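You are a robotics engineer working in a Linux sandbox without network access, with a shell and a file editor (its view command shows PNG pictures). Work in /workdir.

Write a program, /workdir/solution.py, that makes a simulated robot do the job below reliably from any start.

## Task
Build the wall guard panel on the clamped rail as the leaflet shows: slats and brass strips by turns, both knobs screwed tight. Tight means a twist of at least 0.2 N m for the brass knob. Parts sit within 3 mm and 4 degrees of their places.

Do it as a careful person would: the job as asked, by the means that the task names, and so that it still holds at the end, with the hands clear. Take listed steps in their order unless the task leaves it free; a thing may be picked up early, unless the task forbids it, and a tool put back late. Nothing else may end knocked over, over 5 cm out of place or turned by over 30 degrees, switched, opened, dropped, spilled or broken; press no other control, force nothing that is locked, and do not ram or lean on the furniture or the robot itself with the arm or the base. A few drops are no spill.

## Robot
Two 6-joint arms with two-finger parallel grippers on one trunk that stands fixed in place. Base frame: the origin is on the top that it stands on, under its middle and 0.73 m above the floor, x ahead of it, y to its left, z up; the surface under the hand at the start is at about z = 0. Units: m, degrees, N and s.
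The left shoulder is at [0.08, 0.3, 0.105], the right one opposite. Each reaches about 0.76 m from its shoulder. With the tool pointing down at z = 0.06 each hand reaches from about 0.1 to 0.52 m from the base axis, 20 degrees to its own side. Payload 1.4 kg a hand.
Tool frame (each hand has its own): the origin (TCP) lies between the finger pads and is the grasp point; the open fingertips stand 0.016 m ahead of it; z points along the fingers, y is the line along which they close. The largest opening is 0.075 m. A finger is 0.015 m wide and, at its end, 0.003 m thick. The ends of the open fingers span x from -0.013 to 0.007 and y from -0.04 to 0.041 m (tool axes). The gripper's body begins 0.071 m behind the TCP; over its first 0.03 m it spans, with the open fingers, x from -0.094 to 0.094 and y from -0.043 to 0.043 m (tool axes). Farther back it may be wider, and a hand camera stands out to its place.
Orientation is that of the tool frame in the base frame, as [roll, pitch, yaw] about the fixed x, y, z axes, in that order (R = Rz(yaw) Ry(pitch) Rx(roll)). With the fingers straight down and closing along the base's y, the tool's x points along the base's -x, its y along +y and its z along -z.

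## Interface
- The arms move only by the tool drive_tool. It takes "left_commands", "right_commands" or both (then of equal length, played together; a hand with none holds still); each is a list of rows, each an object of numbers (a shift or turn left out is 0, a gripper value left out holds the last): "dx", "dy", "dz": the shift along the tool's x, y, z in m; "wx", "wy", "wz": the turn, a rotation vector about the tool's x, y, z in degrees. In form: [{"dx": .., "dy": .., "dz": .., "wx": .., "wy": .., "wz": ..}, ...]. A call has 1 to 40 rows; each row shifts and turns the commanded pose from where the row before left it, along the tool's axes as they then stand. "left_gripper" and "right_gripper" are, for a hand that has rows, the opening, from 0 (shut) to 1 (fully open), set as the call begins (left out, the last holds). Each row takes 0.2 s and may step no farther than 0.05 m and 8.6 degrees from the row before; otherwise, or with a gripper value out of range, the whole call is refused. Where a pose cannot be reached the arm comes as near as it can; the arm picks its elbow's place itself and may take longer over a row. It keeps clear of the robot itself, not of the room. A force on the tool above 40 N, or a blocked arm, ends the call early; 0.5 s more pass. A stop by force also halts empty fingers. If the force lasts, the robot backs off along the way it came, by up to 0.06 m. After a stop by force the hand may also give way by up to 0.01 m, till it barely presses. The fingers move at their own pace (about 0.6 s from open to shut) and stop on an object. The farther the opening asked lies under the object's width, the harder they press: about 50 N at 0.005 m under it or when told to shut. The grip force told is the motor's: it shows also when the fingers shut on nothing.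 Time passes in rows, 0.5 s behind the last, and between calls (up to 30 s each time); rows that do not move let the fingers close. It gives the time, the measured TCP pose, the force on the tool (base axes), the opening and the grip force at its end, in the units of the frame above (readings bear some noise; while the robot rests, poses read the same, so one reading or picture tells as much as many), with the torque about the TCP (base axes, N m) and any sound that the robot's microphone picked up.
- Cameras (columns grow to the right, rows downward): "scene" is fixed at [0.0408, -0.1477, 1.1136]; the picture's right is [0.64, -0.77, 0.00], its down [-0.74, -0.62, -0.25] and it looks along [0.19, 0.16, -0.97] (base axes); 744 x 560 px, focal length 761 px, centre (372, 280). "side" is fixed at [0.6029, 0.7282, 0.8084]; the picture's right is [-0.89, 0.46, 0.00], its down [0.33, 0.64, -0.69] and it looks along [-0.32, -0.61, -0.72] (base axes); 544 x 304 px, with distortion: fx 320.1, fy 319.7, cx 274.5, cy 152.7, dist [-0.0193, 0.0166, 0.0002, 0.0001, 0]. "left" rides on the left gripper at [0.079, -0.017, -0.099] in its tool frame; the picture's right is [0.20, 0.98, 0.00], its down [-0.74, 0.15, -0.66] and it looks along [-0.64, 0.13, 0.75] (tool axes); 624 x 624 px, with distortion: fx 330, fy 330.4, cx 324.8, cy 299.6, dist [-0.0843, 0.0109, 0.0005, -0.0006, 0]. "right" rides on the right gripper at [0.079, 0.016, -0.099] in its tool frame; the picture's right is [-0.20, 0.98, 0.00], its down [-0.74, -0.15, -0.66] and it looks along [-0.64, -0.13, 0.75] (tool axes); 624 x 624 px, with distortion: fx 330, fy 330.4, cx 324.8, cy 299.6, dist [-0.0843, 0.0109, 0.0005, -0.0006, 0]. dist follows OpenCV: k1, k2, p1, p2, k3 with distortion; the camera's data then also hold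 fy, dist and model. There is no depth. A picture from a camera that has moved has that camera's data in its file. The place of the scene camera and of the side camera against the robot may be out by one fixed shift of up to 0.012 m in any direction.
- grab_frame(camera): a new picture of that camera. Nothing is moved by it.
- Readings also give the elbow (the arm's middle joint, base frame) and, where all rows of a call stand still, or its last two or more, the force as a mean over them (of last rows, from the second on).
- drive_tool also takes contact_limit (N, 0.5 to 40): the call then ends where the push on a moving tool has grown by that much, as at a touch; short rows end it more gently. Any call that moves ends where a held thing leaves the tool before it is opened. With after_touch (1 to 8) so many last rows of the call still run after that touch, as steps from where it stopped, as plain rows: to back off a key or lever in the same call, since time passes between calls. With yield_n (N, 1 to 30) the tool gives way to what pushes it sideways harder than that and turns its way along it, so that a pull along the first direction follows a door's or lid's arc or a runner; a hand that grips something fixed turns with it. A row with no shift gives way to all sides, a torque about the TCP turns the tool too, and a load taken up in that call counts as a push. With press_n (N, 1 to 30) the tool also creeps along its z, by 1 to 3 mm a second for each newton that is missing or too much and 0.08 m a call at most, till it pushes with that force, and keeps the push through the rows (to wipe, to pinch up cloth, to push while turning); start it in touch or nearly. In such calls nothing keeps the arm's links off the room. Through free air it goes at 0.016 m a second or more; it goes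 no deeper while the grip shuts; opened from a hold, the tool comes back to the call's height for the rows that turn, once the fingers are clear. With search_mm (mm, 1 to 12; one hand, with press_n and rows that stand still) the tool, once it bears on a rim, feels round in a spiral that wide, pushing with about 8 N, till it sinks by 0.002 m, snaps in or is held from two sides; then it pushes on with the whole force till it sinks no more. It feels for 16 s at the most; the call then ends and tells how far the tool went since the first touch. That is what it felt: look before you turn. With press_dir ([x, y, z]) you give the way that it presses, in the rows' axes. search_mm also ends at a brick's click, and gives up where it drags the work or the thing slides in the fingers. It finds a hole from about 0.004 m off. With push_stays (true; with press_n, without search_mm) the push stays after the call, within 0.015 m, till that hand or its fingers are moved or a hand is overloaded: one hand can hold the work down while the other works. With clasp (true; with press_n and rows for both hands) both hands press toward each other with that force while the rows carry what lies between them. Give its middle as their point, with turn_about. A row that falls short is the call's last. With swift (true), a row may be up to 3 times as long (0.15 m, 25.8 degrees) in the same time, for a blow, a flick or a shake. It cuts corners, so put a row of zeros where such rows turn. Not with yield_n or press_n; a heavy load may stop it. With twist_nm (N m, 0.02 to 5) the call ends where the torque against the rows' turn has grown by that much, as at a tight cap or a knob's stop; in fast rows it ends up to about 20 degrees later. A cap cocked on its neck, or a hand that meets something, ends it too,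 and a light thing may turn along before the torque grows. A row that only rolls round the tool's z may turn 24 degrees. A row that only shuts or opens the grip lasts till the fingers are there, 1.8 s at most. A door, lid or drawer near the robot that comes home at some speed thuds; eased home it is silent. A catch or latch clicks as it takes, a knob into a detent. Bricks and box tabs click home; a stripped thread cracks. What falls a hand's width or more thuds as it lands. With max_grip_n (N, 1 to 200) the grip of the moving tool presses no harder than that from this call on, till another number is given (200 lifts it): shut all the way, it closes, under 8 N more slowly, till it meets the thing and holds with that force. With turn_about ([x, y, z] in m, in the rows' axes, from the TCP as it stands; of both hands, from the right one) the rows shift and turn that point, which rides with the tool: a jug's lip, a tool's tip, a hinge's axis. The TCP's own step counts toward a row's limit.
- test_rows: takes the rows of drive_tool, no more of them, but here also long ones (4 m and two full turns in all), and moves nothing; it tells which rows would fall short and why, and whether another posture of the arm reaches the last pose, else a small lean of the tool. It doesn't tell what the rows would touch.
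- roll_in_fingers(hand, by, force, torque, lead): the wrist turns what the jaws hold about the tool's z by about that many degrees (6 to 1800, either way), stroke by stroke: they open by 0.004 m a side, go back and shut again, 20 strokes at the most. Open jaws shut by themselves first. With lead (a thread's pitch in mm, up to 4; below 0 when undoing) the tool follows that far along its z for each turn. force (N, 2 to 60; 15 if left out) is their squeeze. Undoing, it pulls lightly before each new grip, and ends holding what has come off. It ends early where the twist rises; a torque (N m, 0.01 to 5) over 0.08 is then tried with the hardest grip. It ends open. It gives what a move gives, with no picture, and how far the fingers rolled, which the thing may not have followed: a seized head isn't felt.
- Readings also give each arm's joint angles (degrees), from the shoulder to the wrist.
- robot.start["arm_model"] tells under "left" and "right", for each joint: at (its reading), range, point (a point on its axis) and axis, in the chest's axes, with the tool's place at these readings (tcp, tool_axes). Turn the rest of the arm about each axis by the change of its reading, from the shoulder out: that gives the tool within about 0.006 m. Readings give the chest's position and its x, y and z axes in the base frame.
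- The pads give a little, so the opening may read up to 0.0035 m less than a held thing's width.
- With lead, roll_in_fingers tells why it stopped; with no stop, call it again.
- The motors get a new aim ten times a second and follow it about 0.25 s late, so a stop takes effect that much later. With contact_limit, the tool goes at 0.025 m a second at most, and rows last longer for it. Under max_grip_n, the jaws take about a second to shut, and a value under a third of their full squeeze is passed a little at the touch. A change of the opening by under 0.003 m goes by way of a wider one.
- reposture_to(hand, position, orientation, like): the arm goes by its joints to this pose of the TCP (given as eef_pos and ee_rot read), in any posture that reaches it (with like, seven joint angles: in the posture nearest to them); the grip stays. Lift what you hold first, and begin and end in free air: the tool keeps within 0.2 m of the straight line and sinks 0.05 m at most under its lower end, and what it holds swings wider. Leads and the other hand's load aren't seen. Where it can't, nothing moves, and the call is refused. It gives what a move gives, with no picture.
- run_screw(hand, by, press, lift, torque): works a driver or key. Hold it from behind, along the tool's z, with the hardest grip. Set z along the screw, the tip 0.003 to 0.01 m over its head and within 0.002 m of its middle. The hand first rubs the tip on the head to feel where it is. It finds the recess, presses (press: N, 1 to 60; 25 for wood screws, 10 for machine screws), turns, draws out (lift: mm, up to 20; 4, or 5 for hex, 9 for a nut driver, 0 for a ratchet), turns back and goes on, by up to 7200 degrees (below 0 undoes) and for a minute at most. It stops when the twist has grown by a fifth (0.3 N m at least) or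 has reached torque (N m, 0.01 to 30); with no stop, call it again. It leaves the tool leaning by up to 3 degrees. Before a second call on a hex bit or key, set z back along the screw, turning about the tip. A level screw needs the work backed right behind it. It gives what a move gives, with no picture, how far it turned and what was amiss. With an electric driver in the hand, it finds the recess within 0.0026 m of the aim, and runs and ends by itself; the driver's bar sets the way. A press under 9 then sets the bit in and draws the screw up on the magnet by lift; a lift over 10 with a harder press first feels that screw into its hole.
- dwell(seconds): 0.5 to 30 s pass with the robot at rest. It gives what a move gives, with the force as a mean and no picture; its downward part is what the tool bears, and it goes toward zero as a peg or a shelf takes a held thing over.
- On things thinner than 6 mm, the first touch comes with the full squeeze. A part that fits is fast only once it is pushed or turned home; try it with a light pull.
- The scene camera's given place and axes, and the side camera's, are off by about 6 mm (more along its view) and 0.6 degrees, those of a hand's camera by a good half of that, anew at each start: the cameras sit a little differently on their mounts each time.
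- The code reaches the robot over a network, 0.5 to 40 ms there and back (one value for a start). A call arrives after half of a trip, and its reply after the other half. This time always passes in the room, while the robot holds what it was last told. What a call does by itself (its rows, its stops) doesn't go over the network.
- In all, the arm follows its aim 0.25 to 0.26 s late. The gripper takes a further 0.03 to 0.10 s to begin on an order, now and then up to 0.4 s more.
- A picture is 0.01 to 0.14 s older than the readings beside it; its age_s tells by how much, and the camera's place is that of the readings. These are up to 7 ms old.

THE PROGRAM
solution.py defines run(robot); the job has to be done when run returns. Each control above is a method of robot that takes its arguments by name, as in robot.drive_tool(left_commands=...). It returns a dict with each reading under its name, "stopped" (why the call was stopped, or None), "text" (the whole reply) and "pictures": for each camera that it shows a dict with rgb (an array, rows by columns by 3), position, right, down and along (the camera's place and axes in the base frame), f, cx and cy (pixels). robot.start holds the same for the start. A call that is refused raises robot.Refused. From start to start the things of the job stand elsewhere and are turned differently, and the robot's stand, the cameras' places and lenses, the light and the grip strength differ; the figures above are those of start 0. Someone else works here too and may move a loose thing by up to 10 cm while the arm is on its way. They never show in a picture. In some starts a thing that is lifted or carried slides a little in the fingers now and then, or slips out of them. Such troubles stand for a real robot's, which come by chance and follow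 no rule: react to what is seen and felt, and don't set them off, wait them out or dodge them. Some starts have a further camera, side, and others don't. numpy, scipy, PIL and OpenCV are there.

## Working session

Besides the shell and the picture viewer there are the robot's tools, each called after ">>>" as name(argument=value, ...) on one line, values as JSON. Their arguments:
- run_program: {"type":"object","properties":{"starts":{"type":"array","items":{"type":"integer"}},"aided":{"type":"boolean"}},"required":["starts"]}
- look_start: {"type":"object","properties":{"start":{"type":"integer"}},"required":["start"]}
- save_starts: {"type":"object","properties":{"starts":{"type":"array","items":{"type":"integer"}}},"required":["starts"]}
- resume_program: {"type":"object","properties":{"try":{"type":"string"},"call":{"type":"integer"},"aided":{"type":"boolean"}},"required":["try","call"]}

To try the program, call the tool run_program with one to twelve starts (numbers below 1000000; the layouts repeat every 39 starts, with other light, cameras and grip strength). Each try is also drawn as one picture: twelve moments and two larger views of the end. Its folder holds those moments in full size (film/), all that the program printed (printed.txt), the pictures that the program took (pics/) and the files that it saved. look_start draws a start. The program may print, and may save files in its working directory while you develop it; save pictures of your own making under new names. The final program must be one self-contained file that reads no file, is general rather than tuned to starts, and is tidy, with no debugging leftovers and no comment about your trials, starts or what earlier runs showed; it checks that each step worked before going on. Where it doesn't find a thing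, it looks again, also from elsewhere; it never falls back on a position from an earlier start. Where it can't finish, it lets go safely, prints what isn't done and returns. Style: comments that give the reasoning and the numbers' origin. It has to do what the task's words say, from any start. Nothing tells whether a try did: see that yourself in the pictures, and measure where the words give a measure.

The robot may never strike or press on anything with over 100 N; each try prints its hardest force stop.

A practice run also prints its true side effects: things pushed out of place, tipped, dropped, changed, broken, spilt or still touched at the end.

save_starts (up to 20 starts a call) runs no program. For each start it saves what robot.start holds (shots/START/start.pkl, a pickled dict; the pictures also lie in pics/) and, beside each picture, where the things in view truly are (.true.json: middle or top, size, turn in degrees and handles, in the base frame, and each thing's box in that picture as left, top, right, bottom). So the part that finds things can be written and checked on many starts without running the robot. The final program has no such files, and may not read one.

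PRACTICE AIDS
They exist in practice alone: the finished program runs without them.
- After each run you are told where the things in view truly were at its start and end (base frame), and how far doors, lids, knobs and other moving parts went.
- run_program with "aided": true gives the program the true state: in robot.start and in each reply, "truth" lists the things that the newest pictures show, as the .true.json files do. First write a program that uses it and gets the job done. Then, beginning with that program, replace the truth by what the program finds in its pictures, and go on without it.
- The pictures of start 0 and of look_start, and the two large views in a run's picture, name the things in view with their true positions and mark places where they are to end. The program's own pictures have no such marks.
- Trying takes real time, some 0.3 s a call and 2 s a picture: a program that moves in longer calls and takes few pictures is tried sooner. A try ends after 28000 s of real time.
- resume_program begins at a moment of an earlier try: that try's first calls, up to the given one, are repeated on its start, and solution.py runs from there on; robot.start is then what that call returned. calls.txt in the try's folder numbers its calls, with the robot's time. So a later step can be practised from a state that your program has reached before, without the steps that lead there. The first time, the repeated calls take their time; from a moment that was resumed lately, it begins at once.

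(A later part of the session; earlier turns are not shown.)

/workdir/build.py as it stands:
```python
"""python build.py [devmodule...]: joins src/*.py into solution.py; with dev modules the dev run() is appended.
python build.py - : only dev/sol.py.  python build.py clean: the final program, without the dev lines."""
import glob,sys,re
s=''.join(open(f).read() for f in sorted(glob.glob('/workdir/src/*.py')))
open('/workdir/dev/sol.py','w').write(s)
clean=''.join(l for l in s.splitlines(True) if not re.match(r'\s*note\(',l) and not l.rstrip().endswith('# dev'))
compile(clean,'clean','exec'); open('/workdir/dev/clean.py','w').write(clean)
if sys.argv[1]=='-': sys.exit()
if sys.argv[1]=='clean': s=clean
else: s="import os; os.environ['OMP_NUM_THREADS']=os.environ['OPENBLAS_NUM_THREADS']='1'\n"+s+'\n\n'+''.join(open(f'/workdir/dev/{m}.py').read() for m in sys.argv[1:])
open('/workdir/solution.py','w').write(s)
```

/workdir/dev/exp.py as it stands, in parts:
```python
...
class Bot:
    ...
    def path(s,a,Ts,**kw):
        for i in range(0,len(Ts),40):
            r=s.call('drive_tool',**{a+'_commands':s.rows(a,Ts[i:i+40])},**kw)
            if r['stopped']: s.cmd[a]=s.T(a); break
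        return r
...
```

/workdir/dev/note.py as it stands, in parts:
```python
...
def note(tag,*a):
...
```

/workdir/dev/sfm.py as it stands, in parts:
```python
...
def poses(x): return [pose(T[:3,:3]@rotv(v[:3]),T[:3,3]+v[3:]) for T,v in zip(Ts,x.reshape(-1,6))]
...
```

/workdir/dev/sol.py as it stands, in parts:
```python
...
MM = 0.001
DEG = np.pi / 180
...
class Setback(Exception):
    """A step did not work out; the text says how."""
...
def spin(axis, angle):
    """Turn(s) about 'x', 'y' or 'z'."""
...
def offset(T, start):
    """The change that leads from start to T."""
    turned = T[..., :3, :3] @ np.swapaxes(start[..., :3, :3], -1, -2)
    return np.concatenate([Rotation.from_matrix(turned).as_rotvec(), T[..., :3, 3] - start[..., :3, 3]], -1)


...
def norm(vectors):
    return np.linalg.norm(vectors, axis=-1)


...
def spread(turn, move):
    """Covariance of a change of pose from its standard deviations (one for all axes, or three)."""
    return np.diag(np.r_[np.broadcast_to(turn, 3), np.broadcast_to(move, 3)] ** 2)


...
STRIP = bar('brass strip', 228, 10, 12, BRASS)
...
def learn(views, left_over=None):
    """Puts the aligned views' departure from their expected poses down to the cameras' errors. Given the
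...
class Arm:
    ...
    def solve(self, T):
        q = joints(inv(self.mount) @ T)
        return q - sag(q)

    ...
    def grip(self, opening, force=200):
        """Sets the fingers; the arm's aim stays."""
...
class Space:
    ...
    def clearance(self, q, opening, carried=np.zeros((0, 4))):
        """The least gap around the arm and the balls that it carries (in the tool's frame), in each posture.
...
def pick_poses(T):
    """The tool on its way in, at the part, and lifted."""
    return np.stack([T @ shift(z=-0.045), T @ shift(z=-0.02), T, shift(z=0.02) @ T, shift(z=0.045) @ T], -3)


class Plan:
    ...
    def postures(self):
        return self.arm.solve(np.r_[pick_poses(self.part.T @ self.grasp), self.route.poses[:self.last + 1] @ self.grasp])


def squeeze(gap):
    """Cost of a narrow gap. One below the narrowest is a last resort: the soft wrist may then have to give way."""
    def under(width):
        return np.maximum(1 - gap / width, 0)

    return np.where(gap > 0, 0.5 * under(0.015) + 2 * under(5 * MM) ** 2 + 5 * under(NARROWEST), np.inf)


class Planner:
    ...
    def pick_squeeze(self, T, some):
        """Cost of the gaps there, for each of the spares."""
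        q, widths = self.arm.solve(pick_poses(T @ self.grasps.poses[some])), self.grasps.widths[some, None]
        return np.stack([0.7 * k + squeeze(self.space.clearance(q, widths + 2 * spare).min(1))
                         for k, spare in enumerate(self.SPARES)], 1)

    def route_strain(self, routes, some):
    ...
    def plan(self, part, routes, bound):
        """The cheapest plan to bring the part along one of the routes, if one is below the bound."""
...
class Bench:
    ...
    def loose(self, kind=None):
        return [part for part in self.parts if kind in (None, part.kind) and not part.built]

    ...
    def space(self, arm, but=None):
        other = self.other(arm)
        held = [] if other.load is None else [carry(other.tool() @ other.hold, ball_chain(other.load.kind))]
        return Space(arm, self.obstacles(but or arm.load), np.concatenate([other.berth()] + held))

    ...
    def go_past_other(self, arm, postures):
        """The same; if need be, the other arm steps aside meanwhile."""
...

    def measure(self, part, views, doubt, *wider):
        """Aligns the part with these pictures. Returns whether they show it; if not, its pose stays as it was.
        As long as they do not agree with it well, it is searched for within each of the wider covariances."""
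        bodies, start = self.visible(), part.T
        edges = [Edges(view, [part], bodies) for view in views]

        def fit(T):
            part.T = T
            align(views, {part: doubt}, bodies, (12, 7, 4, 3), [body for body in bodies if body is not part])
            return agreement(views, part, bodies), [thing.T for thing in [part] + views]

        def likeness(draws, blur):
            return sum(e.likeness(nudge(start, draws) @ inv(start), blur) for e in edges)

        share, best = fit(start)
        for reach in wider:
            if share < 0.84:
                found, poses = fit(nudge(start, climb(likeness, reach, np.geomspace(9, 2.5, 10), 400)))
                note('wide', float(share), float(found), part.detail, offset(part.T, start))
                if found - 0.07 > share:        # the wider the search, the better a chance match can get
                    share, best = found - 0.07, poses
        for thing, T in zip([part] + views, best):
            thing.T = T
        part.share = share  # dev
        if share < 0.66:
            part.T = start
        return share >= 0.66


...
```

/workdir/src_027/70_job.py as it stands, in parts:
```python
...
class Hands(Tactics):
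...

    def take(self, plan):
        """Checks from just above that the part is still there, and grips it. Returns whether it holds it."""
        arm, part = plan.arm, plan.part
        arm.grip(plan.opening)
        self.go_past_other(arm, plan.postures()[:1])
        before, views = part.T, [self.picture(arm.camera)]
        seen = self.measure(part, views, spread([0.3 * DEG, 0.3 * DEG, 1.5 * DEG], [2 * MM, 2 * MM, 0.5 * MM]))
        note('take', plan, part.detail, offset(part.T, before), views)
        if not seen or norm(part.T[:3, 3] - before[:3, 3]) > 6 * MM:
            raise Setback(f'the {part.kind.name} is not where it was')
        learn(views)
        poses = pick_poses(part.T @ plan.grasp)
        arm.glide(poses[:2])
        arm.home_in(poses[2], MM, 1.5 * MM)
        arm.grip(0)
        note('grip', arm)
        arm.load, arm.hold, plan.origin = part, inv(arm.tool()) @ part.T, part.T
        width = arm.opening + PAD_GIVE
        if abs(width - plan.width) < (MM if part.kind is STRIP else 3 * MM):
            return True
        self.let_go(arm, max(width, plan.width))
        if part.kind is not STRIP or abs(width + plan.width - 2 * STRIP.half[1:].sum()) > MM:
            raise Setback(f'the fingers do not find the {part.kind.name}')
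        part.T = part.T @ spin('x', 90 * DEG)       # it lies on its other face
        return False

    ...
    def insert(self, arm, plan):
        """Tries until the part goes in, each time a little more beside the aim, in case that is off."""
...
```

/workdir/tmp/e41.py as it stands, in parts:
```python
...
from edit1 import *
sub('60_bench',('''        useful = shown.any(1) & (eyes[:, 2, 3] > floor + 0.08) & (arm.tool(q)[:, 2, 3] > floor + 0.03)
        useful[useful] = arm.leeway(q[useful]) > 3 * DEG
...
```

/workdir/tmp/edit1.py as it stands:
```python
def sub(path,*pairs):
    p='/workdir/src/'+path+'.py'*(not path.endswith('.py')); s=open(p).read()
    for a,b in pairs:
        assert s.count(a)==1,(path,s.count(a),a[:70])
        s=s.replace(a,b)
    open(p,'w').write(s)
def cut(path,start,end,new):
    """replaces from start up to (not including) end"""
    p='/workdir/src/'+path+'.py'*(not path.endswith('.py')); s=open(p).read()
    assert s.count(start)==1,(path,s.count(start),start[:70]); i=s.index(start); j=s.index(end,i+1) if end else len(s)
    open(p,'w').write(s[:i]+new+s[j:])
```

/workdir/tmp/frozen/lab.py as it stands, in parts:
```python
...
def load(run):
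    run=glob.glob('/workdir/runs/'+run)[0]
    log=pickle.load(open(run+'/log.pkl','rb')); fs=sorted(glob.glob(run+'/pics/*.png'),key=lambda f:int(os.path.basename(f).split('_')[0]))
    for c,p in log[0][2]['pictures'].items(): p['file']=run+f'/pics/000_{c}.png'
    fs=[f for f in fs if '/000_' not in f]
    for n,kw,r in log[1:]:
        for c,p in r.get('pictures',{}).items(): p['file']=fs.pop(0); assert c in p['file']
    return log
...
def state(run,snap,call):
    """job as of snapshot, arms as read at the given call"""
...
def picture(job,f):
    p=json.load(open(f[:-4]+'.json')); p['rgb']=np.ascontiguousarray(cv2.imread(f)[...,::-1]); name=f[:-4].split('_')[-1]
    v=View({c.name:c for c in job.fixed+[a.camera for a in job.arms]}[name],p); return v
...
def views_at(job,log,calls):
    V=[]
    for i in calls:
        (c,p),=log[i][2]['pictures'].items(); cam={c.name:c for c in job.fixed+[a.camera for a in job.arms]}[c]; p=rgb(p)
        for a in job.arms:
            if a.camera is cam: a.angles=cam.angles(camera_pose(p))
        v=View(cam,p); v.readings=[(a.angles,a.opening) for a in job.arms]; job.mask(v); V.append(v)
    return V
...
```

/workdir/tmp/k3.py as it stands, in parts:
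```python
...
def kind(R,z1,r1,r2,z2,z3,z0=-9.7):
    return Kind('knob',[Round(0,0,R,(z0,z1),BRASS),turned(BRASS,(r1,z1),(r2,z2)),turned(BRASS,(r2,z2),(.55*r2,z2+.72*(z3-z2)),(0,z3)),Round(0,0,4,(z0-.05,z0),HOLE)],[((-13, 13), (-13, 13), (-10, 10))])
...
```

```bash
cd /workdir; grep -n "brass strip" runs/027_start132/notes.txt | head -3 | cut -c1-1800; sed -n '/^ 670/,/^ 742/p' runs/027_start130/notes.txt | cut -c1-200; python - <<'EOF'
import cv2,numpy as np
a=cv2.imread('runs/027_start130/n0731_take.jpg'); b=cv2.imread('runs/027_start130/n0670_take.jpg')
cv2.imwrite('tmp/a.png',np.hstack([cv2.resize(x[130:330,220:420],None,fx=2.5,fy=2.5,interpolation=cv2.INTER_CUBIC) for x in (b,a)]))
EOF
```

```text
2:  78  174s found 15 ('top rail', [199.0, -119.0, 8.0], [0.88, 0.35], '0.35/1474 e0.35/204') ('stile', [296.0, 25.0, 82.0], [0.51, 0.69, 0.68, 0.42, 0.45, 0.51, 0.42, 0.91, 0.91, 0.46, 0.52, 0.59], '0.59/1589 e0.77/386') ('stile', [330.0, -169.0, 75.0], [0.46, 0.5, 0.5, 0.45, 0.5, 0.87, 0.49, 0.52, 0.56, 0.54, 0.48, 0.73], '0.73/1350 e0.57/310') ('slat', [393.0, 163.0, 8.0], [0.92, 0.62], '0.62/1209 e0.61/92') ('slat', [436.0, 386.0, 9.0], [0.92, 0.64], '0.64/1204 e0.67/69') ('slat', [404.0, 228.0, 15.0], [0.91, 0.62], '0.62/1211 e0.65/93') ('slat', [408.0, 312.0, 15.0], [0.91, 0.69], '0.69/1282 e0.63/76') ('slat', [404.0, 266.0, 15.0], [0.95, 0.72], '0.72/1324 e0.66/86') ('brass strip', [409.0, -399.0, 4.0], [0.81, 0.82], '0.82/930 e0.85/56') ('brass strip', [404.0, -258.0, 12.0], [0.93, 0.92], '0.92/1118 e0.94/76') ('brass strip', [424.0, -295.0, 11.0], [0.93, 0.91], '0.91/1183 e0.93/77') ('brass strip', [404.0, -333.0, 11.0], [0.9, 0.92], '0.92/1226 e0.89/74') ('brass strip', [404.0, -221.0, 11.0], [0.92, 0.9], '0.90/1054 e0.97/73') ('knob', [369.0, 116.0, 11.0], [0.94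, 0.0, 0.86, 0.0, 0.88, 0.9, 0.93, 0.92, 0.91, 0.89, 0.86, 0.88, 0.85, 0.0], '0.75/551 e0.00/0') ('knob', [354.0, -9.0, 9.0], [0.92, 0.0, 0.86, 0.93, 0.95, 0.9, 0.87, 0.86, 0.88, 0.86, 0.87, 0.92, 0.87, 0.87], '0.77/463 e0.00/0') 0
86: 298  636s take  brass strip [ -21. -206.   11.] r7.0(t40/40 u59 w10 fall0) 0.89/111 e0.00/0 [ 0.   0.1 -0.2  0.2  0.6  0.3] r0.6
129: 402  820s take  brass strip [ -20. -244.   11.] r7.1(t40/40 u59 w10 fall0) 0.82/108 e0.00/0 [ 0.  -0.1  0.1  0.3  0.3  0. ] r1.1
 670 1236s take  knob [-115.  -56.   16.] l2.3(t35/35 u4 w26 fall0) 0.88/102 e0.00/0 [ 0.   0.   0.   0.1  0.3 -0. ] l0.9
 673 1243s grip  l w35.7 g55 F[-0.6  1.3 -0.3] T[ -1   5 -11]
Setback: the fingers do not find the knob
   at 675
 727 1344s again | 0.87/565 e0.00/0 0.87/566 e0.00/0
 727 1344s found 15 0
SNAP 727
 731 1357s take  knob [-115.  -56.   16.] r2.4(t40/40 u2 w26 fall0) 0.89/102 e0.00/0 [0.  0.  0.1 0.1 0.8 0.2] r1.7
 735 1364s grip  r w25.5 g56 F[-0.1 -1.2  0. ] T[ 1 -1  1]
 742 1374s load  r w25.5 g56 F[-0.8 -0.2 -0.9] T[ 1  2 -2] 0.89/139 e0.00/0 [ 1.1 -0.4 -0.   0.6  0.8  1.2] r0.8 l0.4 s1.9
```

View /workdir/tmp/a.png

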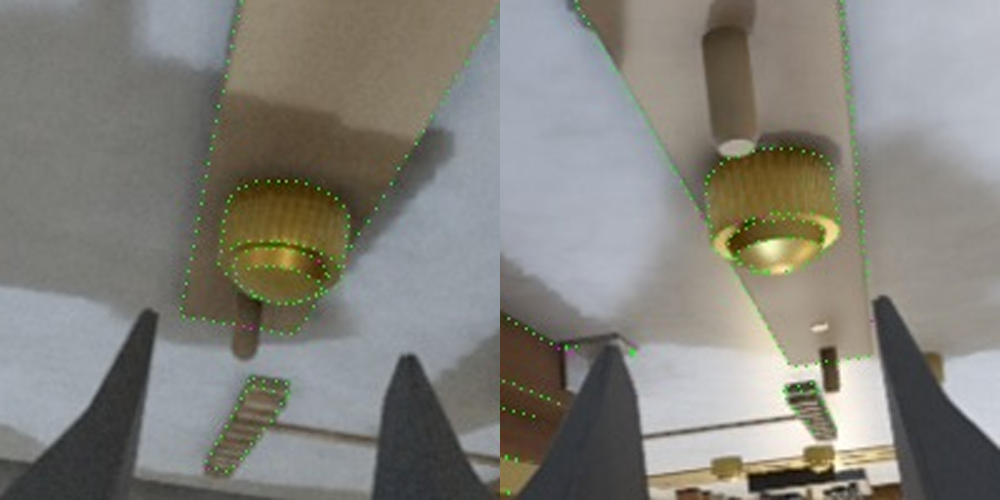

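```bash
cd /workdir; sed -n 120,130p runs/027_start135/calls.txt | cut -c1-100; python tmp/nw.py 027_start135 121 121; python - <<'EOF'
import pickle
log=pickle.load(open('/workdir/runs/027_start135/log.pkl','rb'))
for c in range(121,129):
    n,kw,r=log[c]; print(c,n,{k:(len(v) if isinstance(v,list) else v) for k,v in kw.items()},r.get('left_eef_pos'),r.get('right_eef_pos'),r.get('left_joint angles'))
EOF
```

```text
120 278.5 s grab_frame
121 278.5 s grab_frame
122 297.9 s drive_tool
123 302.0 s drive_tool
124 304.6 s drive_tool
125 305.7 s drive_tool
126 317.7 s drive_tool
127 329.5 s drive_tool
128 330.7 s drive_tool
129 331.9 s drive_tool
130 331.9 s grab_frame
left q [14. 23. 80. 78. 62. 41.] open 0.0751 leeway [8.81] clear 30.0 [419. 253. 172.]
right q [ 78.  33.  90. -13.  78.  22.] open 0.0458 leeway [9.65] clear 17.60023260026631 [321. 161. 154.]
jig [ 0.38  0.04 -0.  ]
122 drive_tool {'right_commands': 7} [0.4221, 0.2517, 0.1722] [0.3242, 0.1364, 0.2475]
123 drive_tool {'right_commands': 18} [0.4221, 0.2518, 0.1722] [0.2572, -0.0818, 0.278]
124 drive_tool {'right_commands': 10} [0.4221, 0.2518, 0.1722] [0.2085, -0.1169, 0.2328]
plan left stile 1.8910447282443235 False
go right 44
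   move right [74. 15. 85. 11. 70. 25.]
   move right [ 20. -12.  99.  52. -64.  18.]
   move right [ 16. -11. 111.  64. -69.  31.]
   move right [ 26.  18. 127.  75. -70.  48.]
go left 1
   move left [21. -9. 90. 66. 45. 36.]
   move left [-80. -41. 131.  76. -21. -56.]
go right 45
   move right [78.  8. 88.  6. 63. 18.]
   move right [ 39.  -2. 133.  70. -74.  59.]
go left 1
   move left [ 11. -25.  73.  38.  37.   6.]
   move left [-66. -41. 114.  65. -33. -25.]
   move left [-80. -41. 131.  76. -21. -56.]
go right 40
   move right [75. 20. 85.  8. 73. 26.]
   move right [ 26. -21. 138.  42. -51. 102.]
go left 1
   move left [ -7. -24.  84.  55.  29.  15.]
   move left [-54. -25. 128.  68. -12. -43.]
   move left [-80. -41. 131.  76. -21. -56.]
121 grab_frame {'camera': 'left'} None None None
122 drive_tool {'right_commands': 7} [0.4221, 0.2517, 0.1722] [0.3242, 0.1364, 0.2475] [-13.9, 24.0, 0.0, 79.2, 79.1, 27.7, -42.0]
123 drive_tool {'right_commands': 18} [0.4221, 0.2518, 0.1722] [0.2572, -0.0818, 0.278] [-13.9, 24.1, 0.0, 79.2, 79.1, 27.7, -42.0]
124 drive_tool {'right_commands': 10} [0.4221, 0.2518, 0.1722] [0.2085, -0.1169, 0.2328] [-13.9, 24.1, 0.0, 79.2, 79.1, 27.7, -42.0]
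125 drive_tool {'left_commands': 2, 'left_gripper': np.float64(0.6880000000000001), 'max_grip_n': 200} [0.4223, 0.2516, 0.1727] [0.2085, -0.117, 0.2328] [-13.9, 24.0, 0.0, 79.3, 79.0, 27.5, -42.1]
126 drive_tool {'right_commands': 16} [0.4222, 0.2516, 0.1725] [0.244, -0.2992, 0.3084] [-13.9, 24.0, 0.0, 79.3, 79.0, 27.5, -42.2]
127 drive_tool {'left_commands': 14} [0.2468, 0.2979, 0.3035] [0.244, -0.2993, 0.3087] [1.5, -34.6, 0.0, 92.5, 76.5, 90.8, -0.6]
128 drive_tool {'right_commands': 3} [0.2468, 0.2978, 0.3035] [0.2454, -0.2985, 0.3091] [1.6, -34.6, 0.0, 92.5, 76.5, 90.9, -0.6]
```

```bash
cd /workdir; cat > tmp/e42.py <<'EOF'
import sys; sys.path.insert(0,'/workdir/tmp')
from edit1 import *
sub('55_plan',('''        """Cost of the gaps there, for each of the spares."""
        q, widths = self.arm.solve(pick_poses(T @ self.grasps.poses[some])), self.grasps.widths[some, None]
        return np.stack([0.7 * k + squeeze(self.space.clearance(q, widths + 2 * spare).min(1))
                         for k, spare in enumerate(self.SPARES)], 1)
''','''        """Cost of the gaps there, for each of the spares. The fingers must not shut on what the part stands on."""
        q, widths = self.arm.solve(pick_poses(T @ self.grasps.poses[some])), self.grasps.widths[some, None]
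        shut = self.space.clearance(q[:, 2:3], widths)
        return np.stack([0.7 * k + squeeze(np.minimum(shut, self.space.clearance(q, widths + 2 * spare)).min(1))
                         for k, spare in enumerate(self.SPARES)], 1)
'''))
sub('60_bench',('''    def measure(self, part, views, doubt, *wider):
        """Aligns the part with these pictures. Returns whether they show it; if not, its pose stays as it was.
        As long as they do not agree with it well, it is searched for within each of the wider covariances."""
''','''    def measure(self, part, views, doubt, *wider, least=0.66):
        """Aligns the part with these pictures. Returns whether they show the least share of its edges; if not,
        its pose stays as it was. Until they agree with it well, it is searched for within the wider covariances."""
'''),('''        if share < 0.66:
            part.T = start
        return share >= 0.66
''','''        if share < least:
            part.T = start
        return share >= least
'''))
cut('70_job','    def take(self, plan):','        learn(views)\n        poses = pick_poses','''    def take(self, plan):
        """Checks from just above that the part is still there, and grips it. Returns whether it holds it;
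        a strip that turns out to lie on its other face needs a new plan."""
        arm, part = plan.arm, plan.part
        arm.grip(plan.opening)
        self.go_past_other(arm, plan.postures()[:1])
        before, views = part.T, [self.picture(arm.camera)]
        doubt = spread([0.3 * DEG, 0.3 * DEG, 1.5 * DEG], [2 * MM, 2 * MM, 0.5 * MM])
        seen = self.measure(part, views, doubt)
        note('take', plan, part.detail, offset(part.T, before), views)
        if not seen and part.kind is STRIP:
            part.T = before @ spin('x', 90 * DEG)
            if self.measure(part, views, doubt):
                note('face', part.detail)
                return False
            part.T = before
        if not seen and len(part.mishaps) > 1:      # a survey has just found it here again, so one side of it will do
            seen = self.measure(part, views, doubt, least=0.4)
        if not seen or norm(part.T[:3, 3] - before[:3, 3]) > 6 * MM:
            raise Setback(f'the {part.kind.name} is not where it was')
''')
sub('70_job',('''        part.T = part.T @ spin('x', 90 * DEG)       # it lies on its other face
''','''        part.T = part.T @ spin('x', 90 * DEG)
'''))
EOF
cat tmp/edit1.py; python tmp/e42.py; python build.py -; sed -n '/def take(self/,/def bring/p' src/70_job.py
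cat > tmp/tf.py <<'EOF'
import sys; sys.path.insert(0,'/workdir/dev')
from lab import *
doubt = spread([0.3 * DEG, 0.3 * DEG, 1.5 * DEG], [2 * MM, 2 * MM, 0.5 * MM])
for snap,call in ((654,658),(711,715),(768,772),(937,941)):
    J,_=state('027_start132',snap,call); log=load('027_start132')
    V=views_at(J,log,[call]); p=min(J.loose(STRIP),key=lambda p:p.T[1,3]); T0=p.T
    for T in (T0,T0@spin('x',90*DEG)):
        p.T=T; ok=J.measure(p,V,doubt); print(call,ok,p.detail,(p.T[:3,3]/MM).round(1))
EOF
python tmp/tf.py
```

```text
def sub(path,*pairs):
    p='/workdir/src/'+path+'.py'*(not path.endswith('.py')); s=open(p).read()
    for a,b in pairs:
        assert s.count(a)==1,(path,s.count(a),a[:70])
        s=s.replace(a,b)
    open(p,'w').write(s)
def cut(path,start,end,new):
    """replaces from start up to (not including) end"""
    p='/workdir/src/'+path+'.py'*(not path.endswith('.py')); s=open(p).read()
    assert s.count(start)==1,(path,s.count(start),start[:70]); i=s.index(start); j=s.index(end,i+1) if end else len(s)
    open(p,'w').write(s[:i]+new+s[j:])
    def take(self, plan):
        """Checks from just above that the part is still there, and grips it. Returns whether it holds it;
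        a strip that turns out to lie on its other face needs a new plan."""
        arm, part = plan.arm, plan.part
        arm.grip(plan.opening)
        self.go_past_other(arm, plan.postures()[:1])
        before, views = part.T, [self.picture(arm.camera)]
        doubt = spread([0.3 * DEG, 0.3 * DEG, 1.5 * DEG], [2 * MM, 2 * MM, 0.5 * MM])
        seen = self.measure(part, views, doubt)
        note('take', plan, part.detail, offset(part.T, before), views)
        if not seen and part.kind is STRIP:
            part.T = before @ spin('x', 90 * DEG)
            if self.measure(part, views, doubt):
                note('face', part.detail)
                return False
            part.T = before
        if not seen and len(part.mishaps) > 1:      # a survey has just found it here again, so one side of it will do
            seen = self.measure(part, views, doubt, least=0.4)
        if not seen or norm(part.T[:3, 3] - before[:3, 3]) > 6 * MM:
            raise Setback(f'the {part.kind.name} is not where it was')
        learn(views)
        poses = pick_poses(part.T @ plan.grasp)
        arm.glide(poses[:2])
        arm.home_in(poses[2], MM, 1.5 * MM)
        arm.grip(0)
        note('grip', arm)
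        arm.load, arm.hold, plan.origin = part, inv(arm.tool()) @ part.T, part.T
        width = arm.opening + PAD_GIVE
        if abs(width - plan.width) < (MM if part.kind is STRIP else 3 * MM):
            return True
        self.let_go(arm, max(width, plan.width))
        if part.kind is not STRIP or abs(width + plan.width - 2 * STRIP.half[1:].sum()) > MM:
            raise Setback(f'the fingers do not find the {part.kind.name}')
        part.T = part.T @ spin('x', 90 * DEG)
        return False

    def bring(self, arm, T):
658 False 0.49/188 e0.40/5 [ 409.  -399.3    4.5]
658 True 0.93/172 e0.00/0 [ 409.2 -399.     4.9]
715 False 0.57/193 e0.00/0 [ 409.1 -399.2    4.8]
715 True 0.93/183 e0.00/0 [ 409.3 -398.8    5.1]
772 False 0.50/198 e1.00/3 [ 409.2 -399.3    4.7]
772 True 0.95/198 e1.00/4 [ 410.6 -399.1    4.6]
941 True 0.72/64 e1.00/6 [ 406.6 -399.     5. ]
941 True 0.87/66 e1.00/7 [ 407.1 -399.5    4.8]
```

```bash
cd /workdir; sed -n 1,95p src/20_shapes.py; awk 'length>125{c++} END{print c" lines over 125"}' dev/clean.py; awk 'length>120{c++} END{print c" lines over 120"}' dev/clean.py; awk '{print length}' dev/clean.py | sort -n | tail -3; wc dev/clean.py
```

```text
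# --------------------------------------------------------------------------------------- shapes
# Sizes are those of the kit and its jig, measured from calibrated close-ups, and are given in mm.

PLAIN, TEAK, BRASS, TAN, HOLE, PAPER = range(6)
WARMTH = np.array([0, 2, 2, 1, 2, 0])       # how far each is from the table's grey towards orange


class Hull:
    """A convex piece of a shape."""

    def __init__(self, corners, material):
        hull = ConvexHull(np.asarray(corners) * MM)
        self.corners, self.material = hull.points[hull.vertices], material
        self.planes = hull.equations[np.unique(hull.equations.round(6) + 0.0, axis=0, return_index=True)[1]]
        on = np.abs(self.corners @ self.planes[:, :3].T + self.planes[:, 3]) < 1e-6
        i, j = np.nonzero(np.triu(on.astype(int) @ on.T >= 2, 1))
        self.edges = np.stack([self.corners[i], self.corners[j]], 1)

    def hit(self, origin, rays):
        """Where the rays enter (inf for a miss) and the normal there."""
        slope = rays @ self.planes[:, :3].T
        slope = np.where(np.abs(slope) < 1e-12, 1e-12, slope)
        reach = -(self.planes[:, :3] @ origin + self.planes[:, 3]) / slope
        entries = np.where(slope < 0, reach, -np.inf)
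        entry, leave = entries.max(1), np.where(slope > 0, reach, np.inf).min(1)
        return np.where((entry < leave) & (entry > 0), entry, np.inf), self.planes[entries.argmax(1), :3]

    def outline(self, origin):
        return self.edges


def block(x, y, z, material):
    return Hull(grid(x, y, z), material)


def turned(material, *profile):
    """A piece from the lathe, given by points (radius, z) of its profile."""
    ring = np.exp(2j * np.pi * np.arange(16) / 16)
    return Hull([[point.real, point.imag, z] for radius, z in profile for point in radius * ring], material)


class Round:
    """An upright cylinder as a piece of a shape."""

    def __init__(self, x, y, radius, z, material):
        self.centre, self.radius, self.z = np.array([x, y]) * MM, radius * MM, np.array(z) * MM
        self.material = material
        self.corners = grid([x - radius, x + radius], [y - radius, y + radius], z) * MM
        # The rims as 16 chords, drawn 1.3 % wider so that on average they lie on the circle.
        ring = self.around(np.linspace(0, 2 * np.pi, 17), 1.013)
        self.rims = np.concatenate([np.stack([ring[:-1, k], ring[1:, k]], 1) for k in (0, 1)])

    def around(self, angles, scale=1.0):
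        """Lines along the side, at these angles."""
        xy = self.centre + scale * self.radius * np.c_[np.cos(angles), np.sin(angles)]
        return np.stack([np.c_[xy, np.full(len(xy), z)] for z in self.z], 1)

    def hit(self, origin, rays):
        start = origin[:2] - self.centre
        a, b = (rays[:, :2] ** 2).sum(1) + 1e-12, rays[:, :2] @ start
        root = np.sqrt(np.maximum(b * b - a * (start @ start - self.radius ** 2), 0))
        rise = np.where(np.abs(rays[:, 2]) < 1e-9, 1e-9, rays[:, 2])
        caps = (self.z - origin[2]) / rise[:, None]
        side, cap = (-b - root) / a, caps.min(1)
        entry = np.maximum(side, cap)
        normal = np.where((cap > side)[:, None], np.outer(-np.sign(rise), [0, 0, 1]),
                          np.c_[(start + side[:, None] * rays[:, :2]) / self.radius, 0 * rise])
        return np.where((entry < np.minimum((root - b) / a, caps.max(1))) & (entry > 0), entry, np.inf), normal

    def outline(self, origin):
        start = origin[:2] - self.centre
        if norm(start) < 1.05 * self.radius:
            return self.rims
        # The side lines are moved a little towards the eye, to the depth at which rays just inside them end.
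        angles = np.arctan2(start[1], start[0]) + np.array([-1, 1]) * (np.arccos(self.radius / norm(start)) - 0.2)
        return np.concatenate([self.rims, self.around(angles, 1 / np.cos(0.2))])


class Kind:
    """A shape: the pieces that cameras see, and the boxes that the arms keep clear of."""

    def __init__(self, name, pieces, boxes=None):
        self.name, self.pieces, self.material = name, pieces, pieces[0].material
        corners = np.concatenate([piece.corners for piece in pieces])
        self.corners = grid(*zip(corners.min(0), corners.max(0)))
        self.boxes = np.array(boxes) * MM if boxes else np.stack([corners.min(0), corners.max(0)], 1)[None]
        self.box_corners = np.array([grid(*box) for box in self.boxes])
        self.half = self.boxes[0, :, 1]

    def distance(self, points, box):
        """Distance from a box that is given by its three ranges; negative inside. Round things have round boxes."""
        if isinstance(self.pieces[0], Round):
            points = np.stack([norm(points[..., :2]), 0 * points[..., 0], points[..., 2]], -1)
21 lines over 125
43 lines over 120
135
138
140
  2368  16423 128293 dev/clean.py
```

```bash
cd /workdir; for f in src/*.py; do awk -v f=$(basename $f) 'length>120 && $0 !~ /^ *note\(/ && $0 !~ /# dev$/ {print f":"NR": "$0}' $f; done; python -m pyflakes dev/clean.py 2>&1 | head; python -m pycodestyle --max-line-length=120 dev/clean.py 2>&1 | grep -v E501 | head
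```

```text
20_shapes.py:131:     pieces = [block((-20.6, 20.6), (-149.6, 149.6), (1, 22.2), TEAK), block((-133.4, -97.7), (-130, 130), (1, 5.6), TAN)]
20_shapes.py:172:                  ((-110, 30), (468, 540), (0, 24)), ((-250, 340), (535, 1500), (0, 60)), ((140, 340), (640, 1500), (0, 300)))
30_vision.py:76:         return pixels, (inner == pixels).all(-1) & (depth > 0.02) & (depth < self.robot_depth[cell[..., 1], cell[..., 0]])
30_vision.py:271:     scores = np.concatenate([sum(e.likeness(some @ inv(jig.T), 3) for e in edges) for some in np.array_split(poses, 10)])
35_search.py:93:                                 [side * inside[:, axis] > kind.half[axis] - 3 * MM] for axis in range(3) for side in (1, -1)])
35_search.py:122:             rolls = spin('x', np.arange(0, 180, 22.5) * DEG) @ spin('y', 90 * DEG) if kind is STILE else spin('x', np.r_[0, 90 * DEG])
35_search.py:142:     return min(shown.sum() / (len(shown) + 10) + 0.1 * (body.kind is KNOB), 0.3 + (shown[ends].sum() + 5) / (ends.sum() + 5))
35_search.py:148:         level = np.array([np.eye(4), spin('x', np.pi)] + list(spin('z', np.arange(0, 360, 30) * DEG) @ spin('x', 90 * DEG)))
35_search.py:185:     there = share > 0.72 and all((other.distance(middle) < 0).mean() < 0.3 for other in bodies if other.kind in KIT and other is not body)
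40_arm.py:106:           (column('shoulder', (68, 130), (50, 170)), furniture('foot', ((-40, 40), (-104, 104), (0, 12)), ((-48, 48), (-92, 92), (0, 50))))]
40_arm.py:124:         self.doubt = doubt - doubt @ slopes.T @ np.linalg.solve(slopes @ doubt @ slopes.T + np.eye(3) * (3 * MM) ** 2, slopes @ doubt)
40_arm.py:131:         push = slopes[..., :3] @ errors[6:9, None] + slopes[..., 3:] @ (np.cross(errors[6:9], tip) + errors[9:12])[..., None]
40_arm.py:132:         return angles + errors[:6] + np.linalg.solve(slopes @ np.swapaxes(slopes, -1, -2) + 0.01 ** 2 * np.eye(6), push)[..., 0]
40_arm.py:211:         """Room for the joints: the true ones have their stops, and the robot has limits for those that it believes in."""
40_arm.py:268:                                               orientation=Rotation.from_matrix(T[:3, :3]).as_euler('xyz', degrees=True).tolist()))
40_arm.py:328:         reply = self.robot.drive_tool(**{self.name + '_commands': [{'dx': 0.0}] * 2, self.name + '_gripper': opening / FULL_OPENING},
50_space.py:80:             tips = self.arm.tool(np.concatenate([np.linspace(a, b, 8) for a, b in zip(postures, postures[1:])]))[:, :3, 3]
50_space.py:87:             new = here + (straight - here) * RANDOM.uniform(0, 0.8) * (RANDOM.random(6) < 0.7) + RANDOM.normal(0, 3 * DEG, 6)
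50_space.py:88:             if exposure(before, new, after) < 0.99 * exposure(before, here, after) and free(before, new) and free(new, after):
50_space.py:124:         kept.append(next(j for j in range(len(way) - 1, kept[-1], -1) if j == kept[-1] + 1 or free(way[kept[-1]], way[j])))
55_plan.py:62:         return bool(self.builds and norm(self.miss(T, -1)[:, :2]).max() < 5 * MM and norm(offset(T, self.poses[-1])[:3]) < 15 * DEG
55_plan.py:125:     return [KnobRoute(jig.T @ shift(0, side * ROD, ROD_TOP + KNOB.half[2]) @ spin('z', turn)) for turn in np.arange(0, 360, 15) * DEG]
55_plan.py:142:         return self.arm.solve(np.r_[pick_poses(self.part.T @ self.grasp), self.route.poses[:self.last + 1] @ self.grasp])
55_plan.py:162:         self.costs = self.grasps.costs + sum(4 * np.exp(-(norm(offset(self.grasps.poses, grasp)[:, :3]) / (25 * DEG)) ** 2)
55_plan.py:211:         gaps = np.where(self.arm.leeway(q) > 2.5 * DEG, self.space.clearance(q, self.grasps.widths[some, None] + 3 * MM), 0)
55_plan.py:274:     turns = {STILE: HALF_TURNS[:2] + on_side, RAIL: HALF_TURNS[:2], KNOB: on_side if part.T[2, 2] < -0.7 else HALF_TURNS[:1]}
55_plan.py:281:     x, y, turn = RANDOM.uniform([0.1, jig.T[1, 3] - 0.42, 0], [jig.T[0, 3] + 0.1, jig.T[1, 3] + 0.42, 2 * np.pi], (40000, 3)).T
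55_plan.py:293:     legs = [[(planner, some, costs + np.concatenate([planner.pick_strain(few[:, None], some) for few in batches(places)]))
55_plan.py:304:                 options += zip(costs[k, top] + planner.pick_squeeze(places[k], some[top]).min(1), [planner] * 12, some[top])
55_plan.py:309:             best = Plan(bound, planner.arm, part, index, spare, Route(shift(z=[0.04, 0.005, 0]) @ places[k], builds=False), 2)
60_bench.py:121:             left_over = align(views, {part: part.doubt(2 * MM, 2 * MM) for part in self.parts}, self.visible(), reaches, [jig])
60_bench.py:151:             found, doubtful = find_parts(views, self.jig, self.visible(), self.missing()) if self.missing() else ([], [])
60_bench.py:172:                 known = known + sightlines(view.T[:3, 3], spots) * view.shows(apply(inv(view.T), spots))[1][:, None, None]
60_bench.py:215:             gain = np.linalg.slogdet(known + sightlines(eyes, points) * shown[..., None, None])[1] - np.linalg.slogdet(known)[1]
65_choose.py:27:             if part.kind is not STILE and not part.staged and panel.distance(apply(part.T, ball_chain(part.kind)[:, :3])).min() < 0.09:
65_choose.py:28:                 later = self.planners(part, [self.jig, panel] + self.furniture + [k for k in self.loose(KNOB) if k is not part])
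65_choose.py:29:                 if min(planner.takers(part.T)[2].min(initial=np.inf) for planner in later) > 5.5 and not self.pinned(part):
65_choose.py:46:             if Body(PANEL, self.jig.T).distance(apply(part.T, ball_chain(part.kind)[:, :3])).min() < 5 * MM and not self.pinned(part):
65_choose.py:56:             placers = [Planner(Space(arm, [body for body in self.obstacles() if body not in parts]), parts[0]).placers(routes(arm))
70_job.py:78:             gaps = [(self.space(arm).clearance(way, arm.opening, carried), way[0]) for way in ways if arm.leeway(way).min() > 0]
70_job.py:343:         self.go_past_other(observer, self.vantages(observer, knob.T[None, :3, 3], np.diag([1, 1, 0.05]) / MM ** 2, busy))
70_job.py:389:             return kind, lambda arm: [route for side in (1, -1) if side not in taken for route in routes(self.jig, side)]
70_job.py:466:         left = [f'{count - len(self.built(kind))} x {kind.name}' for kind, count in KIT.items() if len(self.built(kind)) < count]
python3.13: No module named pyflakes
python3.13: No module named pycodestyle
```

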